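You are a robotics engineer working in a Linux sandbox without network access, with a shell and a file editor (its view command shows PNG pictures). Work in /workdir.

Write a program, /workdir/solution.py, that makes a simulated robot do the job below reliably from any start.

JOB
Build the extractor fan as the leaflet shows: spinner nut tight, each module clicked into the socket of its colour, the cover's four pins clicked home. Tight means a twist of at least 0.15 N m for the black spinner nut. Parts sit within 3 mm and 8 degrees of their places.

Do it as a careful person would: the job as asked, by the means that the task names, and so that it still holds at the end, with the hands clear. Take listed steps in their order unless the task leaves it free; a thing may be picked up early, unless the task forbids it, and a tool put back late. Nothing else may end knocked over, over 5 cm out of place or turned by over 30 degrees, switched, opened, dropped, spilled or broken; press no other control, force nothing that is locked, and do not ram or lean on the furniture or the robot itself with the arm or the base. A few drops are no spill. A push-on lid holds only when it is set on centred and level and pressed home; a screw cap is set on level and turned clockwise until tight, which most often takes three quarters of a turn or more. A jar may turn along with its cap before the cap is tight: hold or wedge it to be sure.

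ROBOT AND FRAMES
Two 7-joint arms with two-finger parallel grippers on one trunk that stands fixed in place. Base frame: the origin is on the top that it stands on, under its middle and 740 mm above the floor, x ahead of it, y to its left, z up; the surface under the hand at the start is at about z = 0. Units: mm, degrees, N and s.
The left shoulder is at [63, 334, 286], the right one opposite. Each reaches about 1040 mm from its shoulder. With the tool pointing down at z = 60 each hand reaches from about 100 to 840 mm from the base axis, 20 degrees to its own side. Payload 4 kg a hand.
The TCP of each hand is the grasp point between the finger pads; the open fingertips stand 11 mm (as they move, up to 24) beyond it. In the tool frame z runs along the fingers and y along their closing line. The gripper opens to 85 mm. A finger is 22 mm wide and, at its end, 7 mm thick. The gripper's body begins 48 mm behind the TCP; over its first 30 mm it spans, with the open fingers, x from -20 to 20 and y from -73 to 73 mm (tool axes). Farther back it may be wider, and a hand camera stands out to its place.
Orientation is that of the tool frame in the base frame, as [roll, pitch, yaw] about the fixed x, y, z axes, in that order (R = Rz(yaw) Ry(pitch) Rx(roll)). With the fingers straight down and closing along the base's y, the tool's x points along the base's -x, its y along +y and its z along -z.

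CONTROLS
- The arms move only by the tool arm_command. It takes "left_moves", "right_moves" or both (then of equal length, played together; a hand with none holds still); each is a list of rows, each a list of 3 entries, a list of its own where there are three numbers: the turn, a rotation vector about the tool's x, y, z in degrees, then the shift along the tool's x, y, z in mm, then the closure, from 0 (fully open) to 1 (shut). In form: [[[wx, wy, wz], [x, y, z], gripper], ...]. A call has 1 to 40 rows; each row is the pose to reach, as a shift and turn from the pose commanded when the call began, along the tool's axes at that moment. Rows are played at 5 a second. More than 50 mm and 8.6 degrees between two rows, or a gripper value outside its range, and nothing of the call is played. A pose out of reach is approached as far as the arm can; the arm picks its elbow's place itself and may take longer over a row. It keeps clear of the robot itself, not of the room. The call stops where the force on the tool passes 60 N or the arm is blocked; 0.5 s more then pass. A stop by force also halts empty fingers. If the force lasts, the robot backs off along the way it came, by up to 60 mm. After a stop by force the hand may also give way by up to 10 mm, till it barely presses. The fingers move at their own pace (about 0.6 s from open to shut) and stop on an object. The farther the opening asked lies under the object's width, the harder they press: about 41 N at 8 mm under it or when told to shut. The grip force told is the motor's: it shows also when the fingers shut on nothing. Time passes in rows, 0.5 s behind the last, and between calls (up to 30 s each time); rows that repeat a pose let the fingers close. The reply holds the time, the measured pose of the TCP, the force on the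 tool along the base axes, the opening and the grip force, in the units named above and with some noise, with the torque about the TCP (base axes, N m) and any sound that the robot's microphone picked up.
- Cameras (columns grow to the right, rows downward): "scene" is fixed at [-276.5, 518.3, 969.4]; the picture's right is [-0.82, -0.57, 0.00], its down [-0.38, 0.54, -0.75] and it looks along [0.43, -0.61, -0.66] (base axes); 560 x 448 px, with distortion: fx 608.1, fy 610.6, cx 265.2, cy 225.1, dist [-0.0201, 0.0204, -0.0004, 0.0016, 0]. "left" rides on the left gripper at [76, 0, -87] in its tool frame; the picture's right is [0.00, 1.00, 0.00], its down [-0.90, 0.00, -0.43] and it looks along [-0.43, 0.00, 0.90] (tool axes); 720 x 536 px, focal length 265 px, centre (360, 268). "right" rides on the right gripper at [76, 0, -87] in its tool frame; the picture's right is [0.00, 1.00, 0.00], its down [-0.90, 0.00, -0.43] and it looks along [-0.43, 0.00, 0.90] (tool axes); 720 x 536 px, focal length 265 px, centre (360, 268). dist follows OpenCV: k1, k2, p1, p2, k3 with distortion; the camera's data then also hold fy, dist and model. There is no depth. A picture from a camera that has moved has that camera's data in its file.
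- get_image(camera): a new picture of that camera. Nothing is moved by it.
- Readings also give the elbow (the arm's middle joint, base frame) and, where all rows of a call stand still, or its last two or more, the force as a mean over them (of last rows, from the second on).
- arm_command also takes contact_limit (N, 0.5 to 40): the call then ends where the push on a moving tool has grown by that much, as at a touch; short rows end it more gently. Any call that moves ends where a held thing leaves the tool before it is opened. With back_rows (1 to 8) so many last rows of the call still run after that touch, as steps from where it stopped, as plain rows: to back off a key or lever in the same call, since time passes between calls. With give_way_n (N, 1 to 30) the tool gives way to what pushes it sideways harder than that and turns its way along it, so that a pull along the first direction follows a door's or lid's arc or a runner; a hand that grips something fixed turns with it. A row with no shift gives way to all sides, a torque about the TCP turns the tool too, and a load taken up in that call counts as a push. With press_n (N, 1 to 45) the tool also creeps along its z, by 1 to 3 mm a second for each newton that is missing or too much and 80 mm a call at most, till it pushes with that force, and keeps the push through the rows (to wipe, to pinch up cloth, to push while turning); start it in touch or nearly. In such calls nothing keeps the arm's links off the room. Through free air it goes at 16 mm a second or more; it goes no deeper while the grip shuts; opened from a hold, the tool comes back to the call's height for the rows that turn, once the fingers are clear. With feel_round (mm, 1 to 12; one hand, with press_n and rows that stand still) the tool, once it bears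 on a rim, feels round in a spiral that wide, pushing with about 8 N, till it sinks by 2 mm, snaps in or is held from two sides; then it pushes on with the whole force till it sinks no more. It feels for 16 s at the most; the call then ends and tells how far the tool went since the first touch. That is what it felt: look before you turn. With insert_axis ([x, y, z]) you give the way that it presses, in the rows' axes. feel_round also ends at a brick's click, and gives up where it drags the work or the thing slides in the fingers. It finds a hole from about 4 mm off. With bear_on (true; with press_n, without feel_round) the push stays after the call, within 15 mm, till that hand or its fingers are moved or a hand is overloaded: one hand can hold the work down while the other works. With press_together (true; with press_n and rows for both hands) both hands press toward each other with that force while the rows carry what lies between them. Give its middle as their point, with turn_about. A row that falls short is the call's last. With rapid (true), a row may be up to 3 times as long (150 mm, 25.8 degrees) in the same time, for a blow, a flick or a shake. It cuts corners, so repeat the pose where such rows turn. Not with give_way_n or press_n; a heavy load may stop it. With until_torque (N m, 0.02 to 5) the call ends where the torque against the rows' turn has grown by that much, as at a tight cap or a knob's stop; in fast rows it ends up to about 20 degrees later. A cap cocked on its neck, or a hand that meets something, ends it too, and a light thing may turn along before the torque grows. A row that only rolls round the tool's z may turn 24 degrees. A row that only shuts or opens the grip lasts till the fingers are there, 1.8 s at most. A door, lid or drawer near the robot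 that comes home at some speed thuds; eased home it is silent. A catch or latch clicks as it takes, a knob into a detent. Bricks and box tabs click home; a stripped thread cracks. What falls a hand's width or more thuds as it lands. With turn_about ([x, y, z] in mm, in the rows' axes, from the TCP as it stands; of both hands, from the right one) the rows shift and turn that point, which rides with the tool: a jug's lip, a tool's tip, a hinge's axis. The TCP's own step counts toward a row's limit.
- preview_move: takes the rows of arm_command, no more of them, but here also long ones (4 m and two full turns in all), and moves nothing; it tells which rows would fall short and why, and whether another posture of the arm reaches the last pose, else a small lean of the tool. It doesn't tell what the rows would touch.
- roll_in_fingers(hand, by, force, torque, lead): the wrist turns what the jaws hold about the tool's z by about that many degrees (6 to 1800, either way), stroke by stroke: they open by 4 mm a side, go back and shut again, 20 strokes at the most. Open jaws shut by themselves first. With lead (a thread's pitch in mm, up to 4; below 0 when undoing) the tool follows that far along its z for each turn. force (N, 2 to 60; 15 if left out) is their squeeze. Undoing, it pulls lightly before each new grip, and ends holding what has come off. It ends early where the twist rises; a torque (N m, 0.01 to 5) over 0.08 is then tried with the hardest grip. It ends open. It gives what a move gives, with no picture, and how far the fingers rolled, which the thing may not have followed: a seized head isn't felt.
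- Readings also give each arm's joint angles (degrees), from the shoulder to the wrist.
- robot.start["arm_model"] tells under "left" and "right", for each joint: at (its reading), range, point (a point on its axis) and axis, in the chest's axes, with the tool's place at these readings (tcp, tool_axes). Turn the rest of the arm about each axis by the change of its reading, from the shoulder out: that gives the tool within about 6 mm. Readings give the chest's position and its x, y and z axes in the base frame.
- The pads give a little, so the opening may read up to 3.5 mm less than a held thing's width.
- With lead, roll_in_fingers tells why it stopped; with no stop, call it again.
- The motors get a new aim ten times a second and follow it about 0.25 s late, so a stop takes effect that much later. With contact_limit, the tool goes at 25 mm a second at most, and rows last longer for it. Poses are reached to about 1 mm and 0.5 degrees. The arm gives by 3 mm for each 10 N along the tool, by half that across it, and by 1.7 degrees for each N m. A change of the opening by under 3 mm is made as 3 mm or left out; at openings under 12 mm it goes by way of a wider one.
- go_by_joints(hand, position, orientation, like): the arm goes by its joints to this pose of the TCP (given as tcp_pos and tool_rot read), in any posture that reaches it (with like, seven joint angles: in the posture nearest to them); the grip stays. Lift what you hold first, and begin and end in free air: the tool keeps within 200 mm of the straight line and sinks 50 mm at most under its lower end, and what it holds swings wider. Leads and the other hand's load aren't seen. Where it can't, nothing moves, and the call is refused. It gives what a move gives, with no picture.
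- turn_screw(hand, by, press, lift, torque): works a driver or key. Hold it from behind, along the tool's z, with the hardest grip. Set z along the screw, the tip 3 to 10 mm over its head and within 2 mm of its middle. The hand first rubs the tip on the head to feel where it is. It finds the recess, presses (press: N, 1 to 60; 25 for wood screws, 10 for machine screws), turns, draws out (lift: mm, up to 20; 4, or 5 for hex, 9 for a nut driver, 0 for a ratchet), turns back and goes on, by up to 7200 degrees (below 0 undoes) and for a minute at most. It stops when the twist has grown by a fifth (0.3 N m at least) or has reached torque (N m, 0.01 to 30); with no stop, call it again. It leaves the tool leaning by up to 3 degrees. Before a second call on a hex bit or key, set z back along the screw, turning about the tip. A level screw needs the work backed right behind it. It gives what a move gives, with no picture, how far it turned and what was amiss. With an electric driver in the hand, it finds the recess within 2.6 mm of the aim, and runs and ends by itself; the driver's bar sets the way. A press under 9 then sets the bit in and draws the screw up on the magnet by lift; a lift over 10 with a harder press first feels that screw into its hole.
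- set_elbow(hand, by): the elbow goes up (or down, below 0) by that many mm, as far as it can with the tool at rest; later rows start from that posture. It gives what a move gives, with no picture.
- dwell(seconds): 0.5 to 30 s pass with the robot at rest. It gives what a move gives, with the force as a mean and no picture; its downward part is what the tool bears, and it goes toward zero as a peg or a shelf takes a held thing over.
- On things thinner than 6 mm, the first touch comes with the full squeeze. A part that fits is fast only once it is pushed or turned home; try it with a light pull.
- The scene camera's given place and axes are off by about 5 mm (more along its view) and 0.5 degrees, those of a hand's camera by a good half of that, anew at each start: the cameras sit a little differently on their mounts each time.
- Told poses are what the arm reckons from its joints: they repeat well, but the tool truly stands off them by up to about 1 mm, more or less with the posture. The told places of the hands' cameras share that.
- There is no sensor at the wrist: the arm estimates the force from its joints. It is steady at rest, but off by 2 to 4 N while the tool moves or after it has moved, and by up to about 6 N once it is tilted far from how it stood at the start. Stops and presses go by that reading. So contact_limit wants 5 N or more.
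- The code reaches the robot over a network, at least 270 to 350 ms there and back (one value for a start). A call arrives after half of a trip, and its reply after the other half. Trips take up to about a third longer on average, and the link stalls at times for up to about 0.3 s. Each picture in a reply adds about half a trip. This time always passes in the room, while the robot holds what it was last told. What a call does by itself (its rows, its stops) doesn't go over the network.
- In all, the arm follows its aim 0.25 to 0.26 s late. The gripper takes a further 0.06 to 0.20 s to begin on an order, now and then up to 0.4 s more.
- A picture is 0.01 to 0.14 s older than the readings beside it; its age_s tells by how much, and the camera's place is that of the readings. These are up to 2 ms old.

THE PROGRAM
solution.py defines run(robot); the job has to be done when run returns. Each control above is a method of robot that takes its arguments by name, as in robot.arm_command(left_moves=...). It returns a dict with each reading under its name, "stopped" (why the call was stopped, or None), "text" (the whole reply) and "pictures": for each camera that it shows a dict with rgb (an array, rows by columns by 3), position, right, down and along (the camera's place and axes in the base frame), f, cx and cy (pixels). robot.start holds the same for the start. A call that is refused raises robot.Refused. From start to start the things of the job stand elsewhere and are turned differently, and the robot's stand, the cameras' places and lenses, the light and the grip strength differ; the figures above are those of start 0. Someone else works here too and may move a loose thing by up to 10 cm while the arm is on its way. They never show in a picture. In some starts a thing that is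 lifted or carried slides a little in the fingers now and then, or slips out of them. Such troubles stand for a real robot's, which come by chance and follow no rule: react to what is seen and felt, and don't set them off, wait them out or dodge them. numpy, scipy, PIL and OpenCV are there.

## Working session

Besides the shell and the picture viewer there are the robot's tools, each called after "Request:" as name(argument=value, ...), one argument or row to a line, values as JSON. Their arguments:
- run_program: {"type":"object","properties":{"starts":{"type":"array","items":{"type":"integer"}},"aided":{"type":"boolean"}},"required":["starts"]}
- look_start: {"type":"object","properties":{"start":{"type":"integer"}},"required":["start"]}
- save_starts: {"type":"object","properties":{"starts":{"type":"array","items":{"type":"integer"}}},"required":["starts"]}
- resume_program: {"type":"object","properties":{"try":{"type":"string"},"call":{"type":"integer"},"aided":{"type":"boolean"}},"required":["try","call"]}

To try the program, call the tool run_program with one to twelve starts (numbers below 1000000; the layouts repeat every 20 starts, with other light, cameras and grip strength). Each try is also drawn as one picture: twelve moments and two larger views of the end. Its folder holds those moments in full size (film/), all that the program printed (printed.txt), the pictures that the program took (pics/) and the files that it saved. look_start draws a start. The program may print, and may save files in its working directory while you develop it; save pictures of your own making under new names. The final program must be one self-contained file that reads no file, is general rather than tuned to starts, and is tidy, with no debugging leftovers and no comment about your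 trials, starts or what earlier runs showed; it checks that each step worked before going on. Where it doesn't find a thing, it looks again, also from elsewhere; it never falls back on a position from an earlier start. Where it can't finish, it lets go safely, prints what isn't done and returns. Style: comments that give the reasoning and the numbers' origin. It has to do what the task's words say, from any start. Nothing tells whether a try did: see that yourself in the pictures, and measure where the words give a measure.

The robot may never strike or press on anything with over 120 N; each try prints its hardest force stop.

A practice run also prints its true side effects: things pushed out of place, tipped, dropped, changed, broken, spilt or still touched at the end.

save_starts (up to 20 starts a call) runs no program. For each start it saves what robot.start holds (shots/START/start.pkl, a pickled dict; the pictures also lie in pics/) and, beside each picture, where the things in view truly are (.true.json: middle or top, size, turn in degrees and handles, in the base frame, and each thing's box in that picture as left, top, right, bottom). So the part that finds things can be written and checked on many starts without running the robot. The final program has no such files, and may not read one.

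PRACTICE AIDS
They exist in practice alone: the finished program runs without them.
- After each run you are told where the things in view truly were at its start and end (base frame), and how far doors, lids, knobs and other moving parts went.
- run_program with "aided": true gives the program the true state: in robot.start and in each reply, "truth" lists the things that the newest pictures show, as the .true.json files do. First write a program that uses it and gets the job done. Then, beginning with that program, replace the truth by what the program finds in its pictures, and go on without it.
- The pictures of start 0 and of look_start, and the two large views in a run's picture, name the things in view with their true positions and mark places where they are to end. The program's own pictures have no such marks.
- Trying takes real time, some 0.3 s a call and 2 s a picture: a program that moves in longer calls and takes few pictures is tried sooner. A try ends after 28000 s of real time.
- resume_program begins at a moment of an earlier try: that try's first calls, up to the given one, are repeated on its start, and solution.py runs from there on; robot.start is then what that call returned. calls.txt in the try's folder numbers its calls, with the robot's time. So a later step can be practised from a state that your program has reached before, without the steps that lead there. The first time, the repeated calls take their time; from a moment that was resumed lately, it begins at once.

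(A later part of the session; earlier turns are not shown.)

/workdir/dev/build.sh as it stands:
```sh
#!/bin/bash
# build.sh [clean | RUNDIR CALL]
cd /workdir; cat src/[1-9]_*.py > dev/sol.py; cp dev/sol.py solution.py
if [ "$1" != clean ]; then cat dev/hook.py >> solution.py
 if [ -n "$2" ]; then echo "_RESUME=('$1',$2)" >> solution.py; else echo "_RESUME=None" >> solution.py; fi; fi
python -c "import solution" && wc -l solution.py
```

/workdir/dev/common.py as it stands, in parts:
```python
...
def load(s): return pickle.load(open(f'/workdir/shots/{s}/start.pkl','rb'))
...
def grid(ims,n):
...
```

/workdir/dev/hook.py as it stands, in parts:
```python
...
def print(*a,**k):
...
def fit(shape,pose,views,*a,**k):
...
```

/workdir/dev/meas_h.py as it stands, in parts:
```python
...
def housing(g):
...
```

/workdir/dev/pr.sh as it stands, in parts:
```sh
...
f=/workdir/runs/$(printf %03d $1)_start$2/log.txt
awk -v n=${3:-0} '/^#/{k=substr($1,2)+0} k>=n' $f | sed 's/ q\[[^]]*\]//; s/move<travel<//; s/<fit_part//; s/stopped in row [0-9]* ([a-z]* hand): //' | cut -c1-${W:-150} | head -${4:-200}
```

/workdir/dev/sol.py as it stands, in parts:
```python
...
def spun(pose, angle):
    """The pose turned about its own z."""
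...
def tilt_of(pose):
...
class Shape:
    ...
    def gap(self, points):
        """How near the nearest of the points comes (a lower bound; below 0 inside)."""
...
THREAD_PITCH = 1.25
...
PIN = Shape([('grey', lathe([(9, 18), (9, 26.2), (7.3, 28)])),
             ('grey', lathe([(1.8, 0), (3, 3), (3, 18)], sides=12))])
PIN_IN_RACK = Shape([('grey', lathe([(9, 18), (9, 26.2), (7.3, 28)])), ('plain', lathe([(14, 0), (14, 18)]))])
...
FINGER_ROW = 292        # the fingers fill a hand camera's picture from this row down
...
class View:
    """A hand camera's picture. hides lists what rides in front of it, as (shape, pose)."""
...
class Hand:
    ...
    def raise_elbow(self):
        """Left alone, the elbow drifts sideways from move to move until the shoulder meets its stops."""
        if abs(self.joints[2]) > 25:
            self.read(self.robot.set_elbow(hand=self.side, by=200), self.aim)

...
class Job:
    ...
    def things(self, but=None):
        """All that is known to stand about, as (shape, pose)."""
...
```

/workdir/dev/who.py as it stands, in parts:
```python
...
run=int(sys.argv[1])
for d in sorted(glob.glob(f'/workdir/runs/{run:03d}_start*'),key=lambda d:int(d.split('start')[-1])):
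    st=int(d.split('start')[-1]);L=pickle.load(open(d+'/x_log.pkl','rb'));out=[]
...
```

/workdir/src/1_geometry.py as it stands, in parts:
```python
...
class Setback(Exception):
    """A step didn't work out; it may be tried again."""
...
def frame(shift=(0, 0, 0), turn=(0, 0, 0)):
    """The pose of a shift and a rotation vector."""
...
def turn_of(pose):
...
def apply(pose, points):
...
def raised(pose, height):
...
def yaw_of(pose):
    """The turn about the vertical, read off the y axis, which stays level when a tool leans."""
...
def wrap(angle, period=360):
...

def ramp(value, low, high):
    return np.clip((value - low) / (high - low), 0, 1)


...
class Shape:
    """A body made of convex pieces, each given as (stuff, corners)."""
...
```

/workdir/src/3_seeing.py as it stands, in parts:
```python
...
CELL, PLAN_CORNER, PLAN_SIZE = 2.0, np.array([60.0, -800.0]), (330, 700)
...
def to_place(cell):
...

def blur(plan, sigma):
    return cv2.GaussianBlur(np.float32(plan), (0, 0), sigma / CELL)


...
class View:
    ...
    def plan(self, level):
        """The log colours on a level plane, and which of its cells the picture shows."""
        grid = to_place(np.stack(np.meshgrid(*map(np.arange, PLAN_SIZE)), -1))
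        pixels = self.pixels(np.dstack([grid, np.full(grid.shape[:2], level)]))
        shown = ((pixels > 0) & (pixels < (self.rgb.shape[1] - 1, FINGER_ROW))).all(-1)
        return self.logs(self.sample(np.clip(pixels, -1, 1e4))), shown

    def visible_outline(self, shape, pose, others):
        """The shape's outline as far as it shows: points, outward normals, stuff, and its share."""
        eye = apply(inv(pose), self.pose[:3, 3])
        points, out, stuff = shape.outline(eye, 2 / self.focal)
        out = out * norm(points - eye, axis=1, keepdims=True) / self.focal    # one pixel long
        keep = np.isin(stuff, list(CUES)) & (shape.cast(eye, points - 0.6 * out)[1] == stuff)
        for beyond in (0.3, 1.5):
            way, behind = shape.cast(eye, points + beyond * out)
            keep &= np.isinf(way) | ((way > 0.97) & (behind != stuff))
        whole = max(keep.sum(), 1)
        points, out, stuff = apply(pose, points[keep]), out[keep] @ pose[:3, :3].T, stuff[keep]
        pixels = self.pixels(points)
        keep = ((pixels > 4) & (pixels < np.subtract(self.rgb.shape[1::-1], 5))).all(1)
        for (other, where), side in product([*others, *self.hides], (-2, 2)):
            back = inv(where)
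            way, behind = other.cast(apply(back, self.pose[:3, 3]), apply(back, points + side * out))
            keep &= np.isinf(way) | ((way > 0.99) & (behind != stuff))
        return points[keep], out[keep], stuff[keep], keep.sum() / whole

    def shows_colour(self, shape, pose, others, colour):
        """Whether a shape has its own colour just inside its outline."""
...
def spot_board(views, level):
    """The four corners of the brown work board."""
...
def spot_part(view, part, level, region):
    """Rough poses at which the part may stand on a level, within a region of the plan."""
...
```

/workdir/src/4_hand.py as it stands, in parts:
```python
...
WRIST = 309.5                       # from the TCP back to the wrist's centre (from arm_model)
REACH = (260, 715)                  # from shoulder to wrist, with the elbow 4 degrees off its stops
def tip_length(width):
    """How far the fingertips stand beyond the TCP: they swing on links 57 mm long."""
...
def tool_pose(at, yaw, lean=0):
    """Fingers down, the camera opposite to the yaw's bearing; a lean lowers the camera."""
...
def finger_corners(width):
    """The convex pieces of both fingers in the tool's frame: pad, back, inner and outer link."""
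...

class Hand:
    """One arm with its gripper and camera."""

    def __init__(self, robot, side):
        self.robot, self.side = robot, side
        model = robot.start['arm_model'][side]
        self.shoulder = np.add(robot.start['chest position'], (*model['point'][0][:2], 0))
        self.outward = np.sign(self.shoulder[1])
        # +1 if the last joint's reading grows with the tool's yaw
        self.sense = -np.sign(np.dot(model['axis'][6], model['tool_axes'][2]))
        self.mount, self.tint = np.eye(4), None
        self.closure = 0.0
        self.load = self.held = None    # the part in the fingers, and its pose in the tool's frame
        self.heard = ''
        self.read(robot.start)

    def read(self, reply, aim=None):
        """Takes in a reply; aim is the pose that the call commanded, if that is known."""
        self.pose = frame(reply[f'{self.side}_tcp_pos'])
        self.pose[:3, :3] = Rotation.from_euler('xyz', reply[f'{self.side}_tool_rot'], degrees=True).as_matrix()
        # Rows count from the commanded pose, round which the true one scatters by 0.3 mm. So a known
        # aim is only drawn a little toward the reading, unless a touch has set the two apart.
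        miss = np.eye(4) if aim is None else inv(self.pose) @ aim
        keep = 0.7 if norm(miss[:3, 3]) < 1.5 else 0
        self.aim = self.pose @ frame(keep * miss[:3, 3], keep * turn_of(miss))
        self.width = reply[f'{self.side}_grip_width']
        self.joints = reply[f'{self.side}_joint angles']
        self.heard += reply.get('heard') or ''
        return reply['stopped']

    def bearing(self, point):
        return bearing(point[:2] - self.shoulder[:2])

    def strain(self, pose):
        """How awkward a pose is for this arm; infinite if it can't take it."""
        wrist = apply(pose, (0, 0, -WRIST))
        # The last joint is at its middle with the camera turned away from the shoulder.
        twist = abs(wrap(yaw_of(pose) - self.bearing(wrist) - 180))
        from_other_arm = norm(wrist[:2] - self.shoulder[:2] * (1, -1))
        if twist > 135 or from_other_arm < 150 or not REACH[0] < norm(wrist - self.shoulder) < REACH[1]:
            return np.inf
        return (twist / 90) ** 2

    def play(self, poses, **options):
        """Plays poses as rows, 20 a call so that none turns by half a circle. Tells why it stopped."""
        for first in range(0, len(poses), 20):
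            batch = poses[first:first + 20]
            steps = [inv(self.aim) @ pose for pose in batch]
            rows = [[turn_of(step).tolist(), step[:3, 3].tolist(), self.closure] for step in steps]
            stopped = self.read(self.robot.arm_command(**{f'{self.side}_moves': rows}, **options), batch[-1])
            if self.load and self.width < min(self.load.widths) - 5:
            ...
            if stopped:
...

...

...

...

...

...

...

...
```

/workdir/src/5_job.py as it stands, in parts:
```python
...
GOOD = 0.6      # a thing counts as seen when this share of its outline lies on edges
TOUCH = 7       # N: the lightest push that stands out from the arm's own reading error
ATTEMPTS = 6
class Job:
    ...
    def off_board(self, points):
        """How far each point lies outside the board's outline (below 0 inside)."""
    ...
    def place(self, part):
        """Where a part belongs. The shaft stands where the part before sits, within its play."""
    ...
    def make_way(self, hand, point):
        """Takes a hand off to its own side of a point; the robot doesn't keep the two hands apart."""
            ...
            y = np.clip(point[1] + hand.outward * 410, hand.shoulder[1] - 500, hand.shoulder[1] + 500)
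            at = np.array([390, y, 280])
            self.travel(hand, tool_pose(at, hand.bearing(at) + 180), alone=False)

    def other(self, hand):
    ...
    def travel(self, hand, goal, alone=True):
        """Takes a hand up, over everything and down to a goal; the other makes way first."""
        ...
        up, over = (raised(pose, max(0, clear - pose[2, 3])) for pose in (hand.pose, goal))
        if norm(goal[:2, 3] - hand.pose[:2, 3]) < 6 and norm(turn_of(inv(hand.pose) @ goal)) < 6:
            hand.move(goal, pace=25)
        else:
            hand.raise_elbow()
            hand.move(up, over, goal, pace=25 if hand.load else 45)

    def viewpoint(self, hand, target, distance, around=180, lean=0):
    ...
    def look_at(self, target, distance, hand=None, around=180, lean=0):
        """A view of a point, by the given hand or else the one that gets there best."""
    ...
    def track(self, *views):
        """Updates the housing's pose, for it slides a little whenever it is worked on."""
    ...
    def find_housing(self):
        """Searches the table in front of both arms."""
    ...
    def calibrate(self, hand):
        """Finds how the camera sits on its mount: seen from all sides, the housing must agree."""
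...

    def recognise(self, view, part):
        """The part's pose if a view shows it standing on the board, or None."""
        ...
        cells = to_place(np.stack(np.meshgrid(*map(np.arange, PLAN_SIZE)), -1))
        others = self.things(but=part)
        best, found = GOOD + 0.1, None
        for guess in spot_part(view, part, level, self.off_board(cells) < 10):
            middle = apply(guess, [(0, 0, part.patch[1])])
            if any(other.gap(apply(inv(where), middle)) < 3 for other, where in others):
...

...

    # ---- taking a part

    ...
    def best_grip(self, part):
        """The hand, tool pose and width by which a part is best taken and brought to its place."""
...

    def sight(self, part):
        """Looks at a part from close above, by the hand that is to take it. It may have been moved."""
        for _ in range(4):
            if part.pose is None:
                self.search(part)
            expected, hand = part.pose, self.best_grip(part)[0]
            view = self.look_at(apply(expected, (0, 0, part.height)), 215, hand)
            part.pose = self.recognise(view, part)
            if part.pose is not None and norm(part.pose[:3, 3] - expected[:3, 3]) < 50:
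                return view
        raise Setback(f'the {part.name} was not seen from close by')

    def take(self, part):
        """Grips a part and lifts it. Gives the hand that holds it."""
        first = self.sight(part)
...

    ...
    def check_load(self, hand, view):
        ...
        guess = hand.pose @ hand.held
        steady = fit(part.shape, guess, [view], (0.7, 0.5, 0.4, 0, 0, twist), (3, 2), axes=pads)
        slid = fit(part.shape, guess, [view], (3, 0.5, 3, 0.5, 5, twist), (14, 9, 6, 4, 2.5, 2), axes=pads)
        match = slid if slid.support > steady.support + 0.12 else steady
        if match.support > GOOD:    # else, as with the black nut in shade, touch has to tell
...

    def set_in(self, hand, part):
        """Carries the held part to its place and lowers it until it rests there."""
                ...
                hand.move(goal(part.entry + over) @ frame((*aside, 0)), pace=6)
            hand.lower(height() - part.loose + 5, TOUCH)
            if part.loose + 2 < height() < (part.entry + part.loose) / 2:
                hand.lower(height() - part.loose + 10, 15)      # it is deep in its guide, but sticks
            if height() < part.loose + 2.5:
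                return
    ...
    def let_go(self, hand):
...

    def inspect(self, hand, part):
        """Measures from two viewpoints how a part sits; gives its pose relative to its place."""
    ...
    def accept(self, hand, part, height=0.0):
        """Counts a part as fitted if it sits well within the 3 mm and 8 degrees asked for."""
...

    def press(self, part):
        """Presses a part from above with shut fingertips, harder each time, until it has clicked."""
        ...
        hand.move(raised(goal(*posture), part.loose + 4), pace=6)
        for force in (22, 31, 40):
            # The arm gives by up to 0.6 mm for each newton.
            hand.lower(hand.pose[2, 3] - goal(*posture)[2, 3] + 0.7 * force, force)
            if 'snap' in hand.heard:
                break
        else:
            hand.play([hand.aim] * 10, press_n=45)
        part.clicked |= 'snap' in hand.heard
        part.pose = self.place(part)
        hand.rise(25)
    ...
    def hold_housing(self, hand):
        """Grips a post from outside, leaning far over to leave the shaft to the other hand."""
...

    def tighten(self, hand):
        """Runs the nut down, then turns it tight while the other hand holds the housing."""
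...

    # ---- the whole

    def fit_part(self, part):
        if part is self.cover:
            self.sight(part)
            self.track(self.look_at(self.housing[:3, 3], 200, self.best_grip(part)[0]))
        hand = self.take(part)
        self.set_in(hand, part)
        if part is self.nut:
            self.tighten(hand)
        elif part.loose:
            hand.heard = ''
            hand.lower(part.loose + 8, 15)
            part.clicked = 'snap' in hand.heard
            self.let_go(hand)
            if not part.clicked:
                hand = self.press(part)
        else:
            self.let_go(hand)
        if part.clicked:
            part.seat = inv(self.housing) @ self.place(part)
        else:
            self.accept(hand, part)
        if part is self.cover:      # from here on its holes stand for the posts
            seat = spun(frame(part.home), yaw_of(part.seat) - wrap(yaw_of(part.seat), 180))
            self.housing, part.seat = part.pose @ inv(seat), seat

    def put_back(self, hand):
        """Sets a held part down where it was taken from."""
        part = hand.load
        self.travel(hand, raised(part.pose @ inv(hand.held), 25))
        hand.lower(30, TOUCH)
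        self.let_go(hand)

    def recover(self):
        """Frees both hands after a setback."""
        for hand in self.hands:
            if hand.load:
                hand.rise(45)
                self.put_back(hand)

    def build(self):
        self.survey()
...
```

```bash
cd /workdir && tail -n 7 runs/022_start2/log.txt | cut -c1-400; grep -h "out of reach\|meet" runs/02[23]_*/log.txt | sed 's/move<travel<//; s/<fit_part//' | awk '{$2="";print}' | cut -c1-290 | grep -v raise_elbow | head -14; python - <<'E'
import pickle
L=pickle.load(open('/workdir/runs/022_start0/x_log.pkl','rb'))
print(L[260][2]['text'][:400]); print(L[260][2]['stopped']); print(L[260][2].keys())
E
```

```text
           ~~~~~~~~~~~~^^
Refused: row 1 steps farther than a row can; nothing moved

real 670 cpu 10 fitted 2
red  the left hand did not arrive (out of reach)
red  the left hand did not arrive (out of reach)
#39  l move<_build<run [289.6, -41.3, 129.4] y117 w18.0 F[-2.6, -3.5, 0.4] q[13, 40, -58, 145, -36, -43, 52] left hand out of reach, approached as far as the arm can: row 10 (row 10: joint 4 at its end (1 is at the shoulder); short by 9.0 mm and 8.0 degrees)
the  hand did not arrive (out of reach)
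#95  l move<_build<run [346.6, 30.3, 128.7] y131 w18.0 F[-0.6, -4.5, -1.1] q[12, 28, -41, 145, -29, -30, 37] left hand out of reach, approached as far as the arm can: row 11 (row 11: joint 4 at its end (1 is at the shoulder); short by 4.0 mm and 1.0 degrees)
the  hand did not arrive (out of reach)
#33  l move<_build<run [304.2, -4.1, 129.5] y123 w17.9 F[2.5, 1.1, 0.0] q[25, 25, -32, 145, -20, -26, 28] left hand out of reach, approached as far as the arm can: row 10 (row 10: joint 4 at its end (1 is at the shoulder); short by 7.0 mm and 4.0 degrees)
the  hand did not arrive (out of reach)
#69  l move<_build<run [279.9, 35.1, 129.7] y124 w17.9 F[3.9, -0.2, -2.1] q[22, 18, -35, 145, -40, -14, 45] left hand out of reach, approached as far as the arm can: row 10 (row 10: joint 4 at its end (1 is at the shoulder); short by 8.0 mm and 6.0 degrees)
the  hand did not arrive (out of reach)
#40  l move<_build<run [307.4, 20.9, 128.9] y123 w17.9 F[-2.0, -0.5, 1.2] q[7, 29, -52, 145, -40, -27, 52] left hand out of reach, approached as far as the arm can: row 10 (row 10: joint 4 at its end (1 is at the shoulder); short by 15.0 mm and 6.0 degrees)
the  hand did not arrive (out of reach)
#60  l move<_build<run [376.3, 47.7, 130.1] y134 w17.9 F[-2.3, 0.3, 0.7] q[6, 30, -42, 145, -25, -33, 36] left hand out of reach, approached as far as the arm can: row 12 (row 12: joint 4 at its end (1 is at the shoulder); short by 11.0 mm and 4.0 degrees)
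the  hand did not arrive (out of reach)
time_s: 670.2
left_tcp_pos: [202.1, -355.4, 76.0]
left_tool_rot: [179.9, -10.1, -105.5]
left_wrist_force: [-1.2, -0.8, -0.1]
left_moment: [0.16, -0.04, 0.12]
left_grip_width: 17.6
left_finger_force: 40.2
left_joint angles: [71.8, 59.9, -11.0, 52.8, 5.3, 58.9, 26.5]
left_elbow: [179.0, -14.0, 498.0]
left hand out of reach, approached as far as the arm can: row 1
right_tcp_pos: [390.7, -764.9, 280.9
None
dict_keys(['stopped', 'text', 'time_s', 'left_tcp_pos', 'left_tool_rot', 'left_wrist_force', 'left_moment', 'left_grip_width', 'left_finger_force', 'left_joint angles', 'left_elbow', 'left hand out of reach, approached as far as the arm can', 'right_tcp_pos', 'right_tool_rot', 'right_wrist_force', 'right_moment', 'right_grip_width', 'right_finger_force', 'right_joint angles', 'right_elbow', 'chest position', 'chest axes', 'truth', 'pictures'])
```

```bash
cd /workdir && grep "^#" runs/022_start2/log.txt | sed 's/move<travel<//; s/<fit_part//' | tail -n 26 | cut -c1-260;  grep -h "other arm\|own body\|would" runs/022_*/log.txt | sed 's/move<travel<//; s/<fit_part//' | cut -c1-330 | head
```

```text
#78 151.4 r lower<take [415.1, -91.2, 35.2] y-122 w42.2 F[0.5, 0.7, 1.8] q[29, 39, -6, 110, 8, 32, 17] 7 
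#79 153.0 r open_to<take [415.2, -91.1, 35.6] y-122 w25.3 F[0.6, 0.6, 1.9] q[29, 39, -6, 110, 8, 32, 17]  
#80 154.8 r move<rise<take [414.8, -91.1, 57.7] y-122 w25.3 F[-0.7, -0.9, 1.0] q[29, 36, -7, 109, 7, 35, 18]  
#81 158.7 r set_in [265.5, -209.9, 120.0] y-150 w25.3 F[-0.2, -1.0, 1.8] q[26, 11, -4, 138, 2, 31, -2]  
#83 160.8 r move<set_in [265.2, -209.8, 112.1] y-149 w25.3 F[-0.6, -0.1, 2.0] q[26, 12, -4, 139, 2, 29, -1]  
#85 162.8 r move<set_in [265.1, -209.9, 109.0] y-149 w25.3 F[0.4, -0.4, 1.2] q[26, 13, -4, 140, 2, 28, -1]  
#86 164.8 r lower<set_in [264.7, -210.3, 103.1] y-148 w25.3 F[-0.2, 0.2, 2.8] q[26, 14, -4, 140, 3, 26, -1] 7 stopped in row 6 (right hand): touch
#87 231.7 r roll<tighten [265.4, -209.8, 100.3] y-49 w38.1 F[-0.3, 0.4, 0.1] q[89, 56, 104, 143, -59, 72, -175]  fingers rolled: 980.0 strokes: 6
#88 291.2 r roll<tighten [263.6, -209.2, 99.0] y-49 w38.4 F[-0.1, -0.1, 0.5] q[89, 60, 106, 142, -59, 74, -176]  fingers rolled: 720.0 strokes: 5
#89 304.2 r roll<tighten [263.4, -208.9, 98.5] y-38 w37.8 F[-0.4, -1.6, 2.0] q[90, 56, 104, 142, -58, 71, -167]  fingers rolled: 50.0 strokes: 1
#90 305.6 r open_to<tighten [263.4, -208.9, 98.5] y-38 w43.5 F[-0.5, -1.6, 2.1] q[90, 56, 104, 142, -58, 71, -167]  
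#91 307.6 r move<rise<tighten [263.2, -209.4, 143.7] y-38 w43.5 F[-0.6, -0.1, 0.0] q[93, 57, 116, 138, -50, 80, -169]  
#93 309.6 r raise_elbow<travel<look_at [263.1, -209.3, 143.7] y-38 w43.5 F[-0.9, 0.6, 0.7] q[96, 50, 110, 138, -48, 72, -175]  right hand out of reach, approached as far as the arm can: row 1
#94 314.4 r look_at [256.4, -215.2, 176.0] y105 w43.5 F[-0.7, -0.4, 0.8] q[119, 7, 112, 138, -22, 48, -67]  
#95 318.4 r look_at [250.6, -219.8, 195.2] y-150 w43.5 F[-1.1, -0.8, 1.3] q[146, -25, 99, 124, 22, 68, -30]  
#97 321.0 r raise_elbow<travel<tighten [249.7, -220.1, 195.0] y-150 w43.5 F[-1.1, -0.8, 1.5] q[154, -15, 117, 124, 12, 64, -15]  right hand out of reach, approached as far as the arm can: row 1
#98 325.8 r tighten [263.8, -211.4, 170.6] y76 w43.5 F[-0.8, 0.1, 2.3] q[146, 0, 122, 136, -2, 43, -126]  
#99 327.6 r tighten [265.9, -209.4, 166.6] y55 w43.5 F[0.0, 0.0, 1.6] q[153, -4, 125, 135, 5, 43, -156]  
#100 332.6 l hold_housing [273.5, -99.1, 134.2] y-94 w35.8 F[-0.7, 1.5, 0.3] q[38, 28, -10, 126, -92, 22, -46]  
#102 335.0 l move<hold_housing<tighten [271.1, -122.7, 103.0] y-94 w35.8 F[-0.2, 1.3, 0.3] q[42, 34, -9, 125, -105, 22, -33]  
#103 336.9 l move<hold_housing<tighten [269.5, -134.7, 86.8] y-94 w35.8 F[-1.2, 0.3, 0.7] q[45, 36, -7, 124, -111, 23, -29]  
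#104 338.5 l open_to<hold_housing<tighten [269.8, -135.8, 87.5] y-94 w14.1 F[-0.1, -0.2, 0.3] q[45, 36, -7, 124, -111, 22, -29]  
#106 341.2 r move<tighten [265.1, -209.7, 116.9] y55 w43.5 F[-0.5, 1.1, 1.9] q[164, -15, 131, 140, 22, 32, -176]  
#107 343.0 r move<tighten [264.7, -210.0, 97.0] y55 w43.5 F[-0.2, -0.3, 0.6] q[176, -18, 144, 142, 24, 26, -176]  
#108 363.4 r roll<tighten [264.8, -210.3, 96.7] y105 w38.7 F[0.0, -0.2, 1.8] q[163, -22, 126, 142, 37, 30, -143]  fingers rolled: 70.0 strokes: 2
#109 368.2 r move<tighten [271.7, -209.7, 97.8] y-99 w38.7 F[17.1, -3.1, 3.9] q[149, -55, 87, 140, 62, 64, -23]  
```

```bash
cd /workdir && cat > dev/short.py <<'E'
from off import *
import re
for run in map(int,sys.argv[1:]):
  for d in sorted(glob.glob(f'/workdir/runs/{run:03d}_start*'),key=lambda d:int(d.split('start')[-1])):
    L=pickle.load(open(d+'/x_log.pkl','rb'))
    for n,(k,kw,r) in enumerate(L):
        for line in r.get('text','').split('\n'):
            if ('reach' in line or 'meet' in line) and k!='set_elbow':
                s=line.split()[0]
                print(d.split('start')[-1],n,k,r.get(s+'_tcp_pos'),[round(x) for x in r.get(s+'_joint angles',[])],line.replace('hand out of reach, approached as far as the arm can','')[:190])
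E
cd dev; python short.py 22 | head -30
```

```text
(no output)
```

```bash
cd /workdir/dev && sed -i "s/ and k!='set_elbow'//" short.py && python short.py 22 | awk '{print}' | cut -c1-250 | sort -k3,3 | awk 'NR%4==1' | head -20; python short.py 22 | wc -l; grep -c . ../runs/022_start0/calls.txt; grep -i "meet" ../runs/022_*/*.txt | cut -c1-300 | head -5
```

```text
0 1 set_elbow [380.2, -498.6, 378.3] [0, 6, 32, 87, -4, 87, -148] right : row 1
0 8 set_elbow [223.9, -221.4, 162.5] [85, 44, 23, 71, -17, 69, -78] left : row 1
1 26 set_elbow [237.7, -391.4, 263.5] [1, -15, 15, 127, 4, 68, -7] right : row 1
2 13 set_elbow [430.7, -587.5, 339.8] [-14, 20, 31, 78, -10, 85, -136] right : row 1
2 93 set_elbow [263.1, -209.3, 143.7] [96, 50, 110, 138, -48, 72, -175] right : row 1
3 223 set_elbow [227.6, -232.9, 162.2] [-1, -2, -29, 140, -1, 42, 3] right : row 1
3 28 set_elbow [236.4, -390.8, 262.2] [0, -15, 15, 127, 4, 67, -6] right : row 1
3 92 set_elbow [390.1, -620.5, 280.2] [-18, 21, 33, 89, -12, 74, 12] right : row 1
4 277 set_elbow [298.2, -43.2, 219.1] [29, 17, -27, 106, 9, 59, -9] right : row 1
4 317 set_elbow [291.7, -6.4, 218.7] [35, 20, -26, 102, 10, 61, -94] right : row 1
4 87 set_elbow [267.0, -208.5, 141.9] [63, 45, -11, 72, 8, 64, 132] left : row 1
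5 123 set_elbow [262.9, -320.6, 133.8] [-29, 23, 18, 138, -39, 57, -12] right : row 1
5 31 set_elbow [238.5, -390.5, 263.2] [13, -16, 23, 127, 7, 68, -11] right : row 1
6 1 set_elbow [409.8, -474.8, 350.6] [18, 11, 50, 90, -8, 83, -147] right : row 1
6 92 set_elbow [265.3, -209.2, 144.2] [58, 47, -23, 70, 18, 67, 125] left : row 1
7 20 set_elbow [285.0, -250.3, 163.8] [-12, 5, -33, 133, 5, 42, 90] right : row 1
7 8 set_elbow [222.6, -223.5, 159.1] [77, 43, 6, 70, -5, 67, -86] left : row 1
66
344
```

```bash
cd /workdir && cp -r src dev/src_022 && python - <<'E'
import re
p='src/4_hand.py';s=open(p).read()
a=s.index('class Hand:')
s=s[:a]+'''class Hand:
    """One arm with its gripper and camera."""

    def __init__(self, robot, side):
        self.robot, self.side = robot, side
        model = robot.start['arm_model'][side]
        self.shoulder = np.add(robot.start['chest position'], (*model['point'][0][:2], 0))
        self.outward = np.sign(self.shoulder[1])
        # +1 if the last joint's reading grows with the tool's yaw
        self.sense = -np.sign(np.dot(model['axis'][6], model['tool_axes'][2]))
        self.mount, self.tint = np.eye(4), None
        self.closure = 0.0
        self.load = self.held = None    # the part in the fingers, and its pose in the tool's frame
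        self.heard = ''
        self.balked = []                # poses that the arm failed to reach
        self.read(robot.start)

    def call(self, control, **arguments):
        try:
            return getattr(self.robot, control)(**arguments)
        except self.robot.Refused as refusal:
            raise Setback(f'{control} was refused: {refusal}') from None

    def read(self, reply, aim=None):
        """Takes in a reply; aim is the pose that the call commanded, if that is known."""
        self.pose = frame(reply[f'{self.side}_tcp_pos'])
        self.pose[:3, :3] = Rotation.from_euler('xyz', reply[f'{self.side}_tool_rot'],
                                                degrees=True).as_matrix()
        # Rows count from the commanded pose. In free air the true one scatters round it by 0.3 mm,
        # under a push it stays behind, and a stop or a shortfall brings the two together again.
        miss = np.eye(4) if aim is None else inv(self.pose) @ aim
        cut_short = reply['stopped'] or 'out of reach' in reply['text']
        keep = 0.7 if norm(miss[:3, 3]) < 1.5 else 0 if cut_short else 1
        self.aim = self.pose @ frame(keep * miss[:3, 3], keep * turn_of(miss))
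        self.width = reply[f'{self.side}_grip_width']
        self.joints = reply[f'{self.side}_joint angles']
        self.heard += reply.get('heard') or ''
        stopped = reply['stopped'] or ''
        if self.load and ('left the tool' in stopped or self.width < min(self.load.widths) - 5):
            lost, self.load = self.load, None
            lost.pose = self.pose @ self.held
            raise Setback(f'the {lost.name} slipped out of the fingers')
        return stopped

    def bearing(self, point):
        return bearing(point[:2] - self.shoulder[:2])

    def strain(self, pose):
        """How awkward a pose is for this arm; infinite if it can't take it."""
        wrist = apply(pose, (0, 0, -WRIST))
        # The last joint is at its middle with the camera turned away from the shoulder.
        twist = abs(wrap(yaw_of(pose) - self.bearing(wrist) - 180))
        reach, from_other_arm = norm(wrist - self.shoulder), norm(wrist[:2] - self.shoulder[:2] * (1, -1))
        if twist > 135 or from_other_arm < 150 or not REACH[0] < reach < REACH[1]:
            return np.inf
        folded = 1 - ramp(reach, REACH[0], REACH[0] + 70)     # it then swings its elbow far to move
        failures = sum(near(pose, other, 60, 35) for other in self.balked)
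        return (twist / 90) ** 2 + 2 * folded + 6 * failures

    def play(self, poses, **options):
        """Plays poses as rows, 20 a call so that none turns by half a circle. Tells why it stopped."""
        for first in range(0, len(poses), 20):
            batch = poses[first:first + 20]
            steps = [inv(self.aim) @ pose for pose in batch]
            rows = [[turn_of(step).tolist(), step[:3, 3].tolist(), self.closure] for step in steps]
            reply = self.call('arm_command', **{f'{self.side}_moves': rows}, **options)
            stopped = self.read(reply, None if 'press_n' in options else batch[-1])
            if stopped:
                return stopped
            if not options and not near(self.pose, batch[-1], 8, 5):
                return 'it fell short'
        return ''

    def move(self, *goals, pace=40):
        """Goes through free air to the goals in straight lines, pace mm a row."""
        poses, here, joint = [], self.aim, self.joints[6]
        for goal in goals:
            # Turn the way round that keeps the last joint within its range.
            swing = wrap(self.bearing(goal[:3, 3]) - self.bearing(here[:3, 3]))
            turn = min(wrap(yaw_of(goal) - yaw_of(here)) + np.array([0, -360, 360]),
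                       key=lambda angle: abs(joint + self.sense * (angle - swing)))
            joint += self.sense * (turn - swing)
            rest = turn_of(inv(here) @ frame(turn=(0, 0, -turn)) @ goal)
            shift = goal[:3, 3] - here[:3, 3]
            count = int(max(norm(shift) / pace, (abs(turn) + norm(rest)) / 8)) + 1
            for share in np.arange(1, count + 1) / count:
                poses.append(frame(turn=(0, 0, share * turn)) @ here @ frame(turn=share * rest))
                poses[-1][:3, 3] = here[:3, 3] + share * shift
            here = goal
        stopped = self.play(poses + [here])
        if stopped:
            self.balked.append(here)
            raise Setback(f'the {self.side} hand did not arrive: {stopped}')

    def raise_elbow(self):
        """Left alone, the elbow drifts sideways from move to move until the shoulder meets its stops."""
        if abs(self.joints[2]) > 25:
            self.read(self.call('set_elbow', hand=self.side, by=200), self.aim)

    def unwind(self, goal):
        """Goes by the joints to a goal, in the plain posture: elbow up and the wrist untwisted."""
        like = [-self.bearing(goal[:3, 3]) * -1, 20, 0, 90, 0, 70, 0]
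        angles = Rotation.from_matrix(goal[:3, :3]).as_euler('xyz', degrees=True)
        self.read(self.call('go_by_joints', hand=self.side, position=goal[:3, 3].tolist(),
                            orientation=angles.tolist(), like=like))

    def rise(self, height, pace=10):
        self.move(raised(self.aim, height), pace=pace)

    def lower(self, depth, force, pace=2):
        """Goes straight down by depth, or until it bears on something with up to force."""
        count = min(int(abs(depth) / pace) + 1, 20)
        stopped = self.play([raised(self.aim, -depth * (k + 1) / count) for k in range(count)],
                            contact_limit=force)
        bearing_on = self.pose[2, 3] - self.aim[2, 3] > 1.5
        if bearing_on:      # ease off, or the hand would spring down as the fingers open
            self.play([self.pose])
        return bool(stopped) or bearing_on

    def open_to(self, width):
        self.load = None
        self.closure = float(np.clip(1 - width / 85, 0, 1))
        self.play([self.aim] * 2)

    def roll(self, by, **options):
        """Screws what lies between the jaws, which end open. Tells whether its twist stopped that."""
        self.load, stopped = None, ''
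        while by >= 6 and not stopped:      # a call lasts a minute at the most
            reply = self.call('roll_in_fingers', hand=self.side, by=by, force=15, lead=THREAD_PITCH,
                              **options)
            stopped = self.read(reply)
            by -= max(reply.get('fingers rolled', 0), 30)
        self.closure = 1 - self.width / 85
        return 'twist' in stopped

    def look(self):
        fingers = Shape([('plain', corners) for corners in finger_corners(self.width)])
        view = View(self.call('get_image', camera=self.side)['pictures'][self.side], self.mount,
                    [(fingers, self.pose)])
        if self.tint is None:
            # The first picture is a wide one; its brighter parts are the grey table and white things.
            logs = view.logs(view.rgb[:FINGER_ROW].reshape(-1, 3))
            logs = logs[logs.max(1) < np.log(260)]
            bright = logs[logs.mean(1) > np.median(logs.mean(1))]
            self.tint = np.median(bright - bright.mean(1, keepdims=True), axis=0)
        view.tint = self.tint
        return view


'''
open(p,'w').write(s)
p='src/1_geometry.py';s=open(p).read()
s=s.replace('''def ramp(value''','''def near(pose, other, distance, angle):
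    between = inv(pose) @ other
    return norm(between[:3, 3]) < distance and norm(turn_of(between)) < angle


def ramp(value''')
open(p,'w').write(s)
E
python - <<'E'
import pickle,glob,numpy as np
L=pickle.load(open('/workdir/runs/022_start0/x_log.pkl','rb'))
print(L[0][2].keys()); print(repr(L[0][2].get('text'))[:80], L[0][2].get('stopped'))
for s in ('left','right'):
    sh=np.array([63,334 if s=='left' else -334])
    for n,(k,kw,r) in enumerate(L):
        if s+'_moves' in kw and abs(r[s+'_tcp_pos'][2]-280)<2:
            p=r[s+'_tcp_pos'];print(s,p,round(np.degrees(np.arctan2(p[1]-sh[1],p[0]-sh[0]))),r[s+'_joint angles'])
E
```

```text
dict_keys(['stopped', 'text', 'time_s', 'left_tcp_pos', 'left_tool_rot', 'left_wrist_force', 'left_moment', 'left_grip_width', 'left_finger_force', 'left_joint angles', 'left_elbow', 'right_tcp_pos', 'right_tool_rot', 'right_wrist_force', 'right_moment', 'right_grip_width', 'right_finger_force', 'right_joint angles', 'right_elbow', 'chest position', 'chest axes', 'truth', 'pictures', 'arm_model'])
'time_s: 0.0\nleft_tcp_pos: [540.8, -51.9, 299.2]\nleft_tool_rot: [179.9, 0.0, 1 None
left [389.4, 160.2, 280.7] -28 [40.3, 10.2, 15.9, 100.6, -3.1, 69.5, 3.6]
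left [388.8, 145.1, 279.8] -30 [27.2, 11.1, -2.3, 99.2, 0.4, 69.3, -0.1]
left [390.7, 3.8, 279.9] -45 [36.3, 23.4, -12.0, 82.6, 4.6, 74.6, -3.4]
left [391.1, 176.6, 280.0] -26 [20.8, 10.0, -4.5, 100.7, 0.8, 69.6, -0.5]
left [389.6, -63.4, 280.1] -51 [52.0, 29.0, 3.7, 72.8, -1.9, 78.0, 1.7]
left [389.6, 199.9, 279.2] -22 [33.1, 8.2, 13.7, 103.1, -2.2, 69.0, 2.8]
left [389.5, -21.3, 281.0] -47 [46.4, 24.8, -0.6, 79.5, 0.6, 75.6, -0.5]
left [388.6, 200.1, 280.4] -22 [29.0, 7.9, 8.7, 103.2, -1.3, 68.8, 1.5]
right [390.2, -598.2, 280.3] -39 [-26.8, 17.4, 16.8, 91.2, -5.3, 72.0, 5.6]
right [390.1, -598.2, 279.8] -39 [-26.8, 17.4, 16.9, 91.3, -5.3, 71.9, 5.5]
right [390.0, -407.0, 279.9] -13 [5.5, 6.1, 21.2, 105.7, -2.4, 68.7, 3.4]
right [390.0, -619.2, 279.8] -41 [-17.9, 20.6, 33.5, 89.1, -11.8, 73.7, 11.7]
right [390.4, -619.6, 279.7] -41 [-28.0, 19.4, 19.0, 88.7, -6.7, 72.9, 6.6]
right [389.3, -399.8, 279.9] -11 [-7.5, 5.8, 5.4, 105.6, -0.7, 68.5, 1.5]
right [390.2, -619.8, 279.1] -41 [-27.6, 19.6, 19.7, 88.7, -7.0, 72.9, 7.0]
right [390.4, -683.2, 280.7] -47 [-34.4, 25.5, 20.1, 79.5, -9.0, 76.5, 7.9]
right [390.9, -764.8, 281.1] -53 [-41.7, 34.4, 21.6, 65.0, -12.2, 82.6, 8.6]
right [391.6, -555.2, 278.9] -34 [-25.2, 14.5, 12.1, 95.2, -3.4, 71.0, 4.1]
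right [389.8, -728.5, 279.9] -50 [-39.8, 30.1, 18.7, 72.0, -9.4, 79.4, 7.6]
right [389.8, -809.5, 280.2] -56 [-46.9, 40.0, 19.7, 54.6, -12.3, 87.1, 7.6]
right [387.8, -620.2, 281.1] -41 [-28.2, 19.2, 18.8, 88.7, -6.4, 73.1, 6.6]
```

```bash
cd /workdir && sed -i 's/like = \[-self.bearing(goal\[:3, 3\]) \* -1, 20/like = [-self.outward * self.bearing(goal[:3, 3]), 20/' src/4_hand.py && python - <<'E'
p='src/5_job.py';s=open(p).read()
def rep(old,new):
    global s
    assert s.count(old)==1,(s.count(old),old)
    s=s.replace(old,new)
def between(a,b,new):
    global s
    i=s.index(a);j=s.index(b,i) if b else len(s);s=s[:i]+new+s[j:]

rep('''            at = np.array([390, y, 280])
            self.travel(hand, tool_pose(at, hand.bearing(at) + 180), alone=False)
''','''            self.travel(hand, hand.rest(y), alone=False)
''')
rep('''        if norm(goal[:2, 3] - hand.pose[:2, 3]) < 6 and norm(turn_of(inv(hand.pose) @ goal)) < 6:
            hand.move(goal, pace=25)
        else:
            hand.raise_elbow()
            hand.move(up, over, goal, pace=25 if hand.load else 45)
''','''        if near(up, over, 6, 6):
            hand.move(goal, pace=25)
            return
        hand.raise_elbow()
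        if not hand.load:
            hand.move(up, over, goal, pace=45)
            return
        hand.move(up, over, pace=25)
        if over[2, 3] > goal[2, 3] + 1 and hand.lower(over[2, 3] - goal[2, 3], 12, pace=5):
            raise Setback(f'the {hand.load.name} met something on its way down')
''')
between('    def recognise(','    # ---- taking a part','''    def recognise(self, view, part, expected=None):
        """The part's pose if a view shows it standing on the board, or None."""
        shape, level = (PIN_IN_RACK, self.level + 2) if part.shape is PIN else (part.shape, self.level)
        others = self.things(but=part)
        best, found = -np.inf, None
        for guess in spot_part(view, part, level, self.off_board(PLAN_PLACES) < 10):
            middle = apply(guess, [(0, 0, part.patch[1])])
            if any(other.gap(apply(inv(where), middle)) < 3 for other, where in others):
                continue
            close = [thing for thing in others if norm(thing[1][:2, 3] - guess[:2, 3]) < 200]
            match = fit(shape, guess, [view], (6, 6, 1, 0, 0, 15), (8, 6, 4, 2.5, 2), close)
            # The pins are all alike; the one meant is the nearest.
            score = match.support - (0 if expected is None else norm((guess - expected)[:2, 3]) / 100)
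            if (match.shown > 0.6 and match.support > GOOD + 0.1 and score > best
                    and view.shows_colour(shape, match.pose, close, part.colour)):
                best, found = score, match.pose
        return found

    def note(self, view, parts):
        for part in parts:
            if part.pose is None:
                part.pose = self.recognise(view, part)

    def search(self, parts):
        """Looks over the whole board, stretch by stretch and from several sides, for missing parts."""
        middle = self.board.mean(0)
        length = max(np.diff(self.board[:3], axis=0), key=norm)
        for around, share in product((180, 100, 260), (-0.3, 0, 0.3)):
            if any(part.pose is None for part in parts):
                self.note(self.look_at((*(middle + share * length), self.level), 300, around=around), parts)

    def survey(self):
        """Finds the housing and the board, calibrates both cameras and notes where the parts are."""
        self.find_housing()
        views = []
        for hand in self.hands:
            self.calibrate(hand)
            views.append(self.look_at(self.housing[:3, 3] + (0, hand.outward * 190, 0), 300, hand))
        self.board = spot_board(views, self.level)
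        if self.board is None:
            raise Setback('the board was not found')
        for view in views:
            self.note(view, self.parts)
        self.search(self.parts)

''')
between('    def sight(','    def take(','''    def sight(self, part):
        """Looks at a part from close above, by the hand that is to take it. It may have been moved."""
        for _ in range(4):
            self.search([part])
            if part.pose is None:
                break
            expected, hand = part.pose, self.best_grip(part)[0]
            view = self.look_at(apply(expected, (0, 0, part.height)), 215, hand)
            part.pose = self.recognise(view, part, expected)
            if part.pose is not None and norm(part.pose[:3, 3] - expected[:3, 3]) < 50:
                return view
        raise Setback(f'the {part.name} was not found')

''')
rep('''        steady = fit(part.shape, guess, [view], (0.7, 0.5, 0.4, 0, 0, twist), (3, 2), axes=pads)
        slid = fit(part.shape, guess, [view], (3, 0.5, 3, 0.5, 5, twist), (14, 9, 6, 4, 2.5, 2), axes=pads)
''','''        others = self.things(but=part)
        steady = fit(part.shape, guess, [view], (0.7, 0.5, 0.4, 0, 0, twist), (3, 2), others, pads)
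        slid = fit(part.shape, guess, [view], (3, 0.5, 3, 0.5, 5, twist), (14, 9, 6, 4, 2.5, 2), others, pads)
''')
rep('''            hand.lower(height() - part.loose + 5, TOUCH)
            if part.loose + 2 < height() < (part.entry + part.loose) / 2:
                hand.lower(height() - part.loose + 10, 15)      # it is deep in its guide, but sticks
''','''            hand.lower(height() - part.loose + 5, TOUCH)
            if part.loose + 2 < height() < (part.entry + part.loose) / 2:
                hand.lower(height() - part.loose + 10, 15)      # it is deep in its guide, but sticks
''')
rep('''        for force in (22, 31, 40):
            # The arm gives by up to 0.6 mm for each newton.
            hand.lower(hand.pose[2, 3] - goal(*posture)[2, 3] + 0.7 * force, force)
            if 'snap' in hand.heard:
                break
        else:
            hand.play([hand.aim] * 10, press_n=45)
        part.clicked |= 'snap' in hand.heard
''','''        for force in (14,) if part.clicked else (22, 31, 40):
            # The arm gives by up to 0.6 mm for each newton.
            hand.lower(hand.pose[2, 3] - goal(*posture)[2, 3] + 0.7 * force, force)
            if part.clicked or 'snap' in hand.heard:
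                break
        else:
            hand.play([hand.aim] * 10, press_n=45)
        part.clicked |= 'snap' in hand.heard
''')
between('    def tighten(','    # ---- the whole','''    def run_down(self, hand):
        """Screws the held nut nearly home; a tight one would take the loose housing along."""
        hand.roll((self.nut.loose - 0.9) / THREAD_PITCH * 360)
        self.nut.pose = raised(self.place(self.nut), 1.3)
        hand.open_to(44)
        hand.rise(45)

    def true_up(self, hand):
        """Turns the impeller back to how it was set in, if the work on the nut has turned it."""
        impeller = self.impeller
        impeller.pose = self.housing @ impeller.seat
        turned = wrap(yaw_of(self.inspect(hand, impeller)), impeller.period)
        if abs(turned) > 3:
            hub = apply(self.place(impeller), (0, 0, impeller.grip + tip_length(32)))
            grip = tool_pose(hub, hand.bearing(hub) + 180)
            hand.closure = 1 - 48 / 85
            self.travel(hand, raised(grip, 40))
            hand.lower(40, TOUCH, pace=4)
            hand.open_to(0)
            hand.move(spun(hand.aim, turned))       # the tool's z points down
            hand.open_to(48)
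            hand.rise(45)
            self.inspect(hand, impeller)
        impeller.seat = inv(self.housing) @ impeller.pose

    def tighten(self):
        """Turns the nut tight, stroke by stroke, while the other hand holds the housing."""
        def grip(hand):
            # The strokes run from this yaw 70 degrees on, with the camera away from the holding hand.
            top = apply(self.place(nut), (0, 0, nut.grip + max(height, 1) + tip_length(26)))
            return tool_pose(top, 145 + 90 * hand.outward)

        nut, height = self.nut, 0
        hand = min(self.hands, key=lambda hand: hand.strain(grip(hand)))
        holder = self.other(hand)
        self.true_up(hand)
        height = self.inspect(hand, nut)[2, 3]
        hand.closure = 1 - 44 / 85
        self.travel(hand, raised(grip(hand), 70))
        self.hold_housing(holder)
        self.track(hand.look())
        hand.move(raised(grip(hand), 20), pace=10)
        tight = 0
        for _ in range(int((height + 3) / THREAD_PITCH * 360 / 70)):
            hand.move(grip(hand), pace=6)
            # 0.4 N m leaves a margin over the 0.15 asked for; a second stop shows that it holds.
            tight = tight + 1 if hand.roll(70, torque=0.4) else 0
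            height -= THREAD_PITCH * 70 / 360
            if tight == 2:
                break
        hand.open_to(44)
        hand.rise(45)
        holder.open_to(36)
        holder.move(holder.pose @ frame((0, 0, -60)), pace=10)
        self.make_way(holder, self.housing[:3, 3])
        nut.pose = self.place(nut)
        if not tight:
            raise Setback('the nut did not come tight')
        return hand

''')
between('    def fit_part(',None,'''    def fit_part(self, part):
        if part is self.cover:
            self.sight(part)
            self.track(self.look_at(self.housing[:3, 3], 200, self.best_grip(part)[0]))
        hand = self.take(part)
        self.set_in(hand, part)
        if part is self.nut:
            self.run_down(hand)
            hand = self.tighten()
        elif part.loose:
            hand.heard = ''
            hand.lower(part.loose + 8, 15)
            part.clicked = 'snap' in hand.heard
            self.let_go(hand)
            hand = self.press(part)
        else:
            self.let_go(hand)
        if part.clicked:
            part.seat = inv(self.housing) @ self.place(part)
        else:
            self.accept(hand, part)
        if part is self.cover:      # from here on its holes stand for the posts
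            seat = spun(frame(part.home), yaw_of(part.seat) - wrap(yaw_of(part.seat), 180))
            self.housing, part.seat = part.pose @ inv(seat), seat

    def put_back(self, hand):
        """Sets a held part down where it was taken from."""
        part = hand.load
        self.travel(hand, raised(part.pose @ inv(hand.held), 25))
        hand.lower(30, TOUCH)
        self.let_go(hand)

    def recover(self):
        """Frees both hands after a setback."""
        for hand in self.hands:
            if hand.load:
                hand.rise(45)
                self.put_back(hand)

    def build(self):
        self.survey()
        for part in self.parts:
            for attempt in range(ATTEMPTS):
                try:
                    self.fit_part(part)
                    print(f'{part.name}: fitted')
                    break
                except Setback as setback:
                    print(f'{part.name}: {setback}')
                    self.recover()
                    if 'slipped' not in str(setback) and 'moved' not in str(setback):
                        return
                    part.pose = raised(part.pose, self.level - part.pose[2, 3])


def run(robot):
    job = Job(robot)
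    job.build()
    for hand in job.hands:
        job.make_way(hand, job.housing[:3, 3])
''')
open(p,'w').write(s)

p='src/4_hand.py';s=open(p).read()
rep('''    def strain(self, pose):''','''    def rest(self, y):
        """An easy pose high over the table."""
        at = np.array([390, y, 280])
        return tool_pose(at, self.bearing(at) + 180)

    def strain(self, pose):''')
open(p,'w').write(s)

p='src/3_seeing.py';s=open(p).read()
rep('''def blur(plan''','''PLAN_PLACES = to_place(np.stack(np.meshgrid(*map(np.arange, PLAN_SIZE)), -1))


def blur(plan''')
rep('''        grid = to_place(np.stack(np.meshgrid(*map(np.arange, PLAN_SIZE)), -1))
        pixels = self.pixels(np.dstack([grid, np.full(grid.shape[:2], level)]))
''','''        pixels = self.pixels(np.dstack([PLAN_PLACES, np.full(PLAN_SIZE[::-1], level)]))
''')
rep('''            keep &= np.isinf(way) | ((way > 0.99) & (behind != stuff))''','''            keep &= np.isinf(way) | ((way > 0.99) & (behind != stuff) & (behind != 'hole'))''')
open(p,'w').write(s)
E
grep -n "_JOB\|_DROP" dev/hook.py | head -3; dev/build.sh
```

```text
44:_DROP={};_JOB=[];_ji=Job.__init__
45:def _init(self,r): _JOB.append(self);_ji(self,r)
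50:        (key,rows),=kw.items();h=_JOB[0].hands[key[0]=='r']
1238 solution.py
```

```bash
cd /workdir && cat > dev/ed.py <<'E'
"""tiny editing helpers"""
class Ed:
    def __init__(s,name): s.p='/workdir/src/'+name;s.s=open(s.p).read()
    def __enter__(s): return s
    def __exit__(s,t,*a):
        if t is None: open(s.p,'w').write(s.s)
    def rep(s,old,new):
        assert s.s.count(old)==1,(s.s.count(old),old);s.s=s.s.replace(old,new)
    def between(s,a,b,new):
        assert s.s.count(a)==1,(s.s.count(a),a)
        i=s.s.index(a);j=s.s.index(b,i) if b else len(s.s);s.s=s.s[:i]+new+s.s[j:]
E
cd dev && python - <<'E'
from ed import Ed
with Ed('5_job.py') as e:
    e.between('    def inspect(','    def press(','''    def inspect(self, hand, *parts):
        """Measures from two viewpoints how parts sit; gives the first one's pose relative to its place."""
        top = apply(self.place(parts[0]), (0, 0, parts[0].height))
        at_hand = norm(hand.pose[:2, 3] - top[:2]) < 30
        views = [hand.look() if at_hand else self.look_at(top, 190, hand, around=240),
                 self.look_at(top, 190, hand, lean=15)]
        if self.cover not in parts:
            self.track(*views)
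        for part in parts:
            others = [] if part is self.cover else self.things(but=part)
            match = fit(part.shape, part.pose, views, (2, 2, 3, 2, 2, 8), (9, 6, 4, 2.5, 2), others)
            if match.support < GOOD - 0.1:
                raise Setback(f'the {part.name} is not seen in its place')
            part.pose = match.pose
        return inv(self.place(parts[0])) @ parts[0].pose

    def accept(self, hand, part):
        """Counts a part as fitted if it sits well within the 3 mm and 8 degrees asked for."""
        off = self.inspect(hand, part)
        miss = norm(off[:3, 3])
        turn = max(tilt_of(off), abs(wrap(yaw_of(off), part.period)) if part.period else 0)
        if miss > 2.3 or turn > 6:
            raise Setback(f'the {part.name} sits {miss:.1f} mm and {turn:.0f} degrees off')
        part.seat = inv(self.housing) @ part.pose

''')
    e.between('    def true_up(','    def tighten(','''    def true_up(self, hand):
        """Turns the impeller back to how it was set in, if the work on the nut has turned it."""
        impeller = self.impeller
        turned = wrap(yaw_of(impeller.pose) - yaw_of(self.housing), impeller.period)
        if abs(turned) > 3:
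            hub = apply(self.place(impeller), (0, 0, impeller.grip + tip_length(32)))
            hand.closure = 1 - 48 / 85
            self.travel(hand, raised(tool_pose(hub, hand.bearing(hub) + 180), 40))
            hand.lower(40, TOUCH, pace=4)
            hand.open_to(0)
            hand.move(spun(hand.aim, turned))       # the tool's z points down
            hand.open_to(48)
            hand.rise(45)

''')
    e.rep('''        self.true_up(hand)
        height = self.inspect(hand, nut)[2, 3]
''','''        self.impeller.pose = self.housing @ self.impeller.seat
        height = self.inspect(hand, nut, self.impeller)[2, 3]
        self.true_up(hand)
''')
E
cd .. && dev/build.sh
```

```text
1239 solution.py
```

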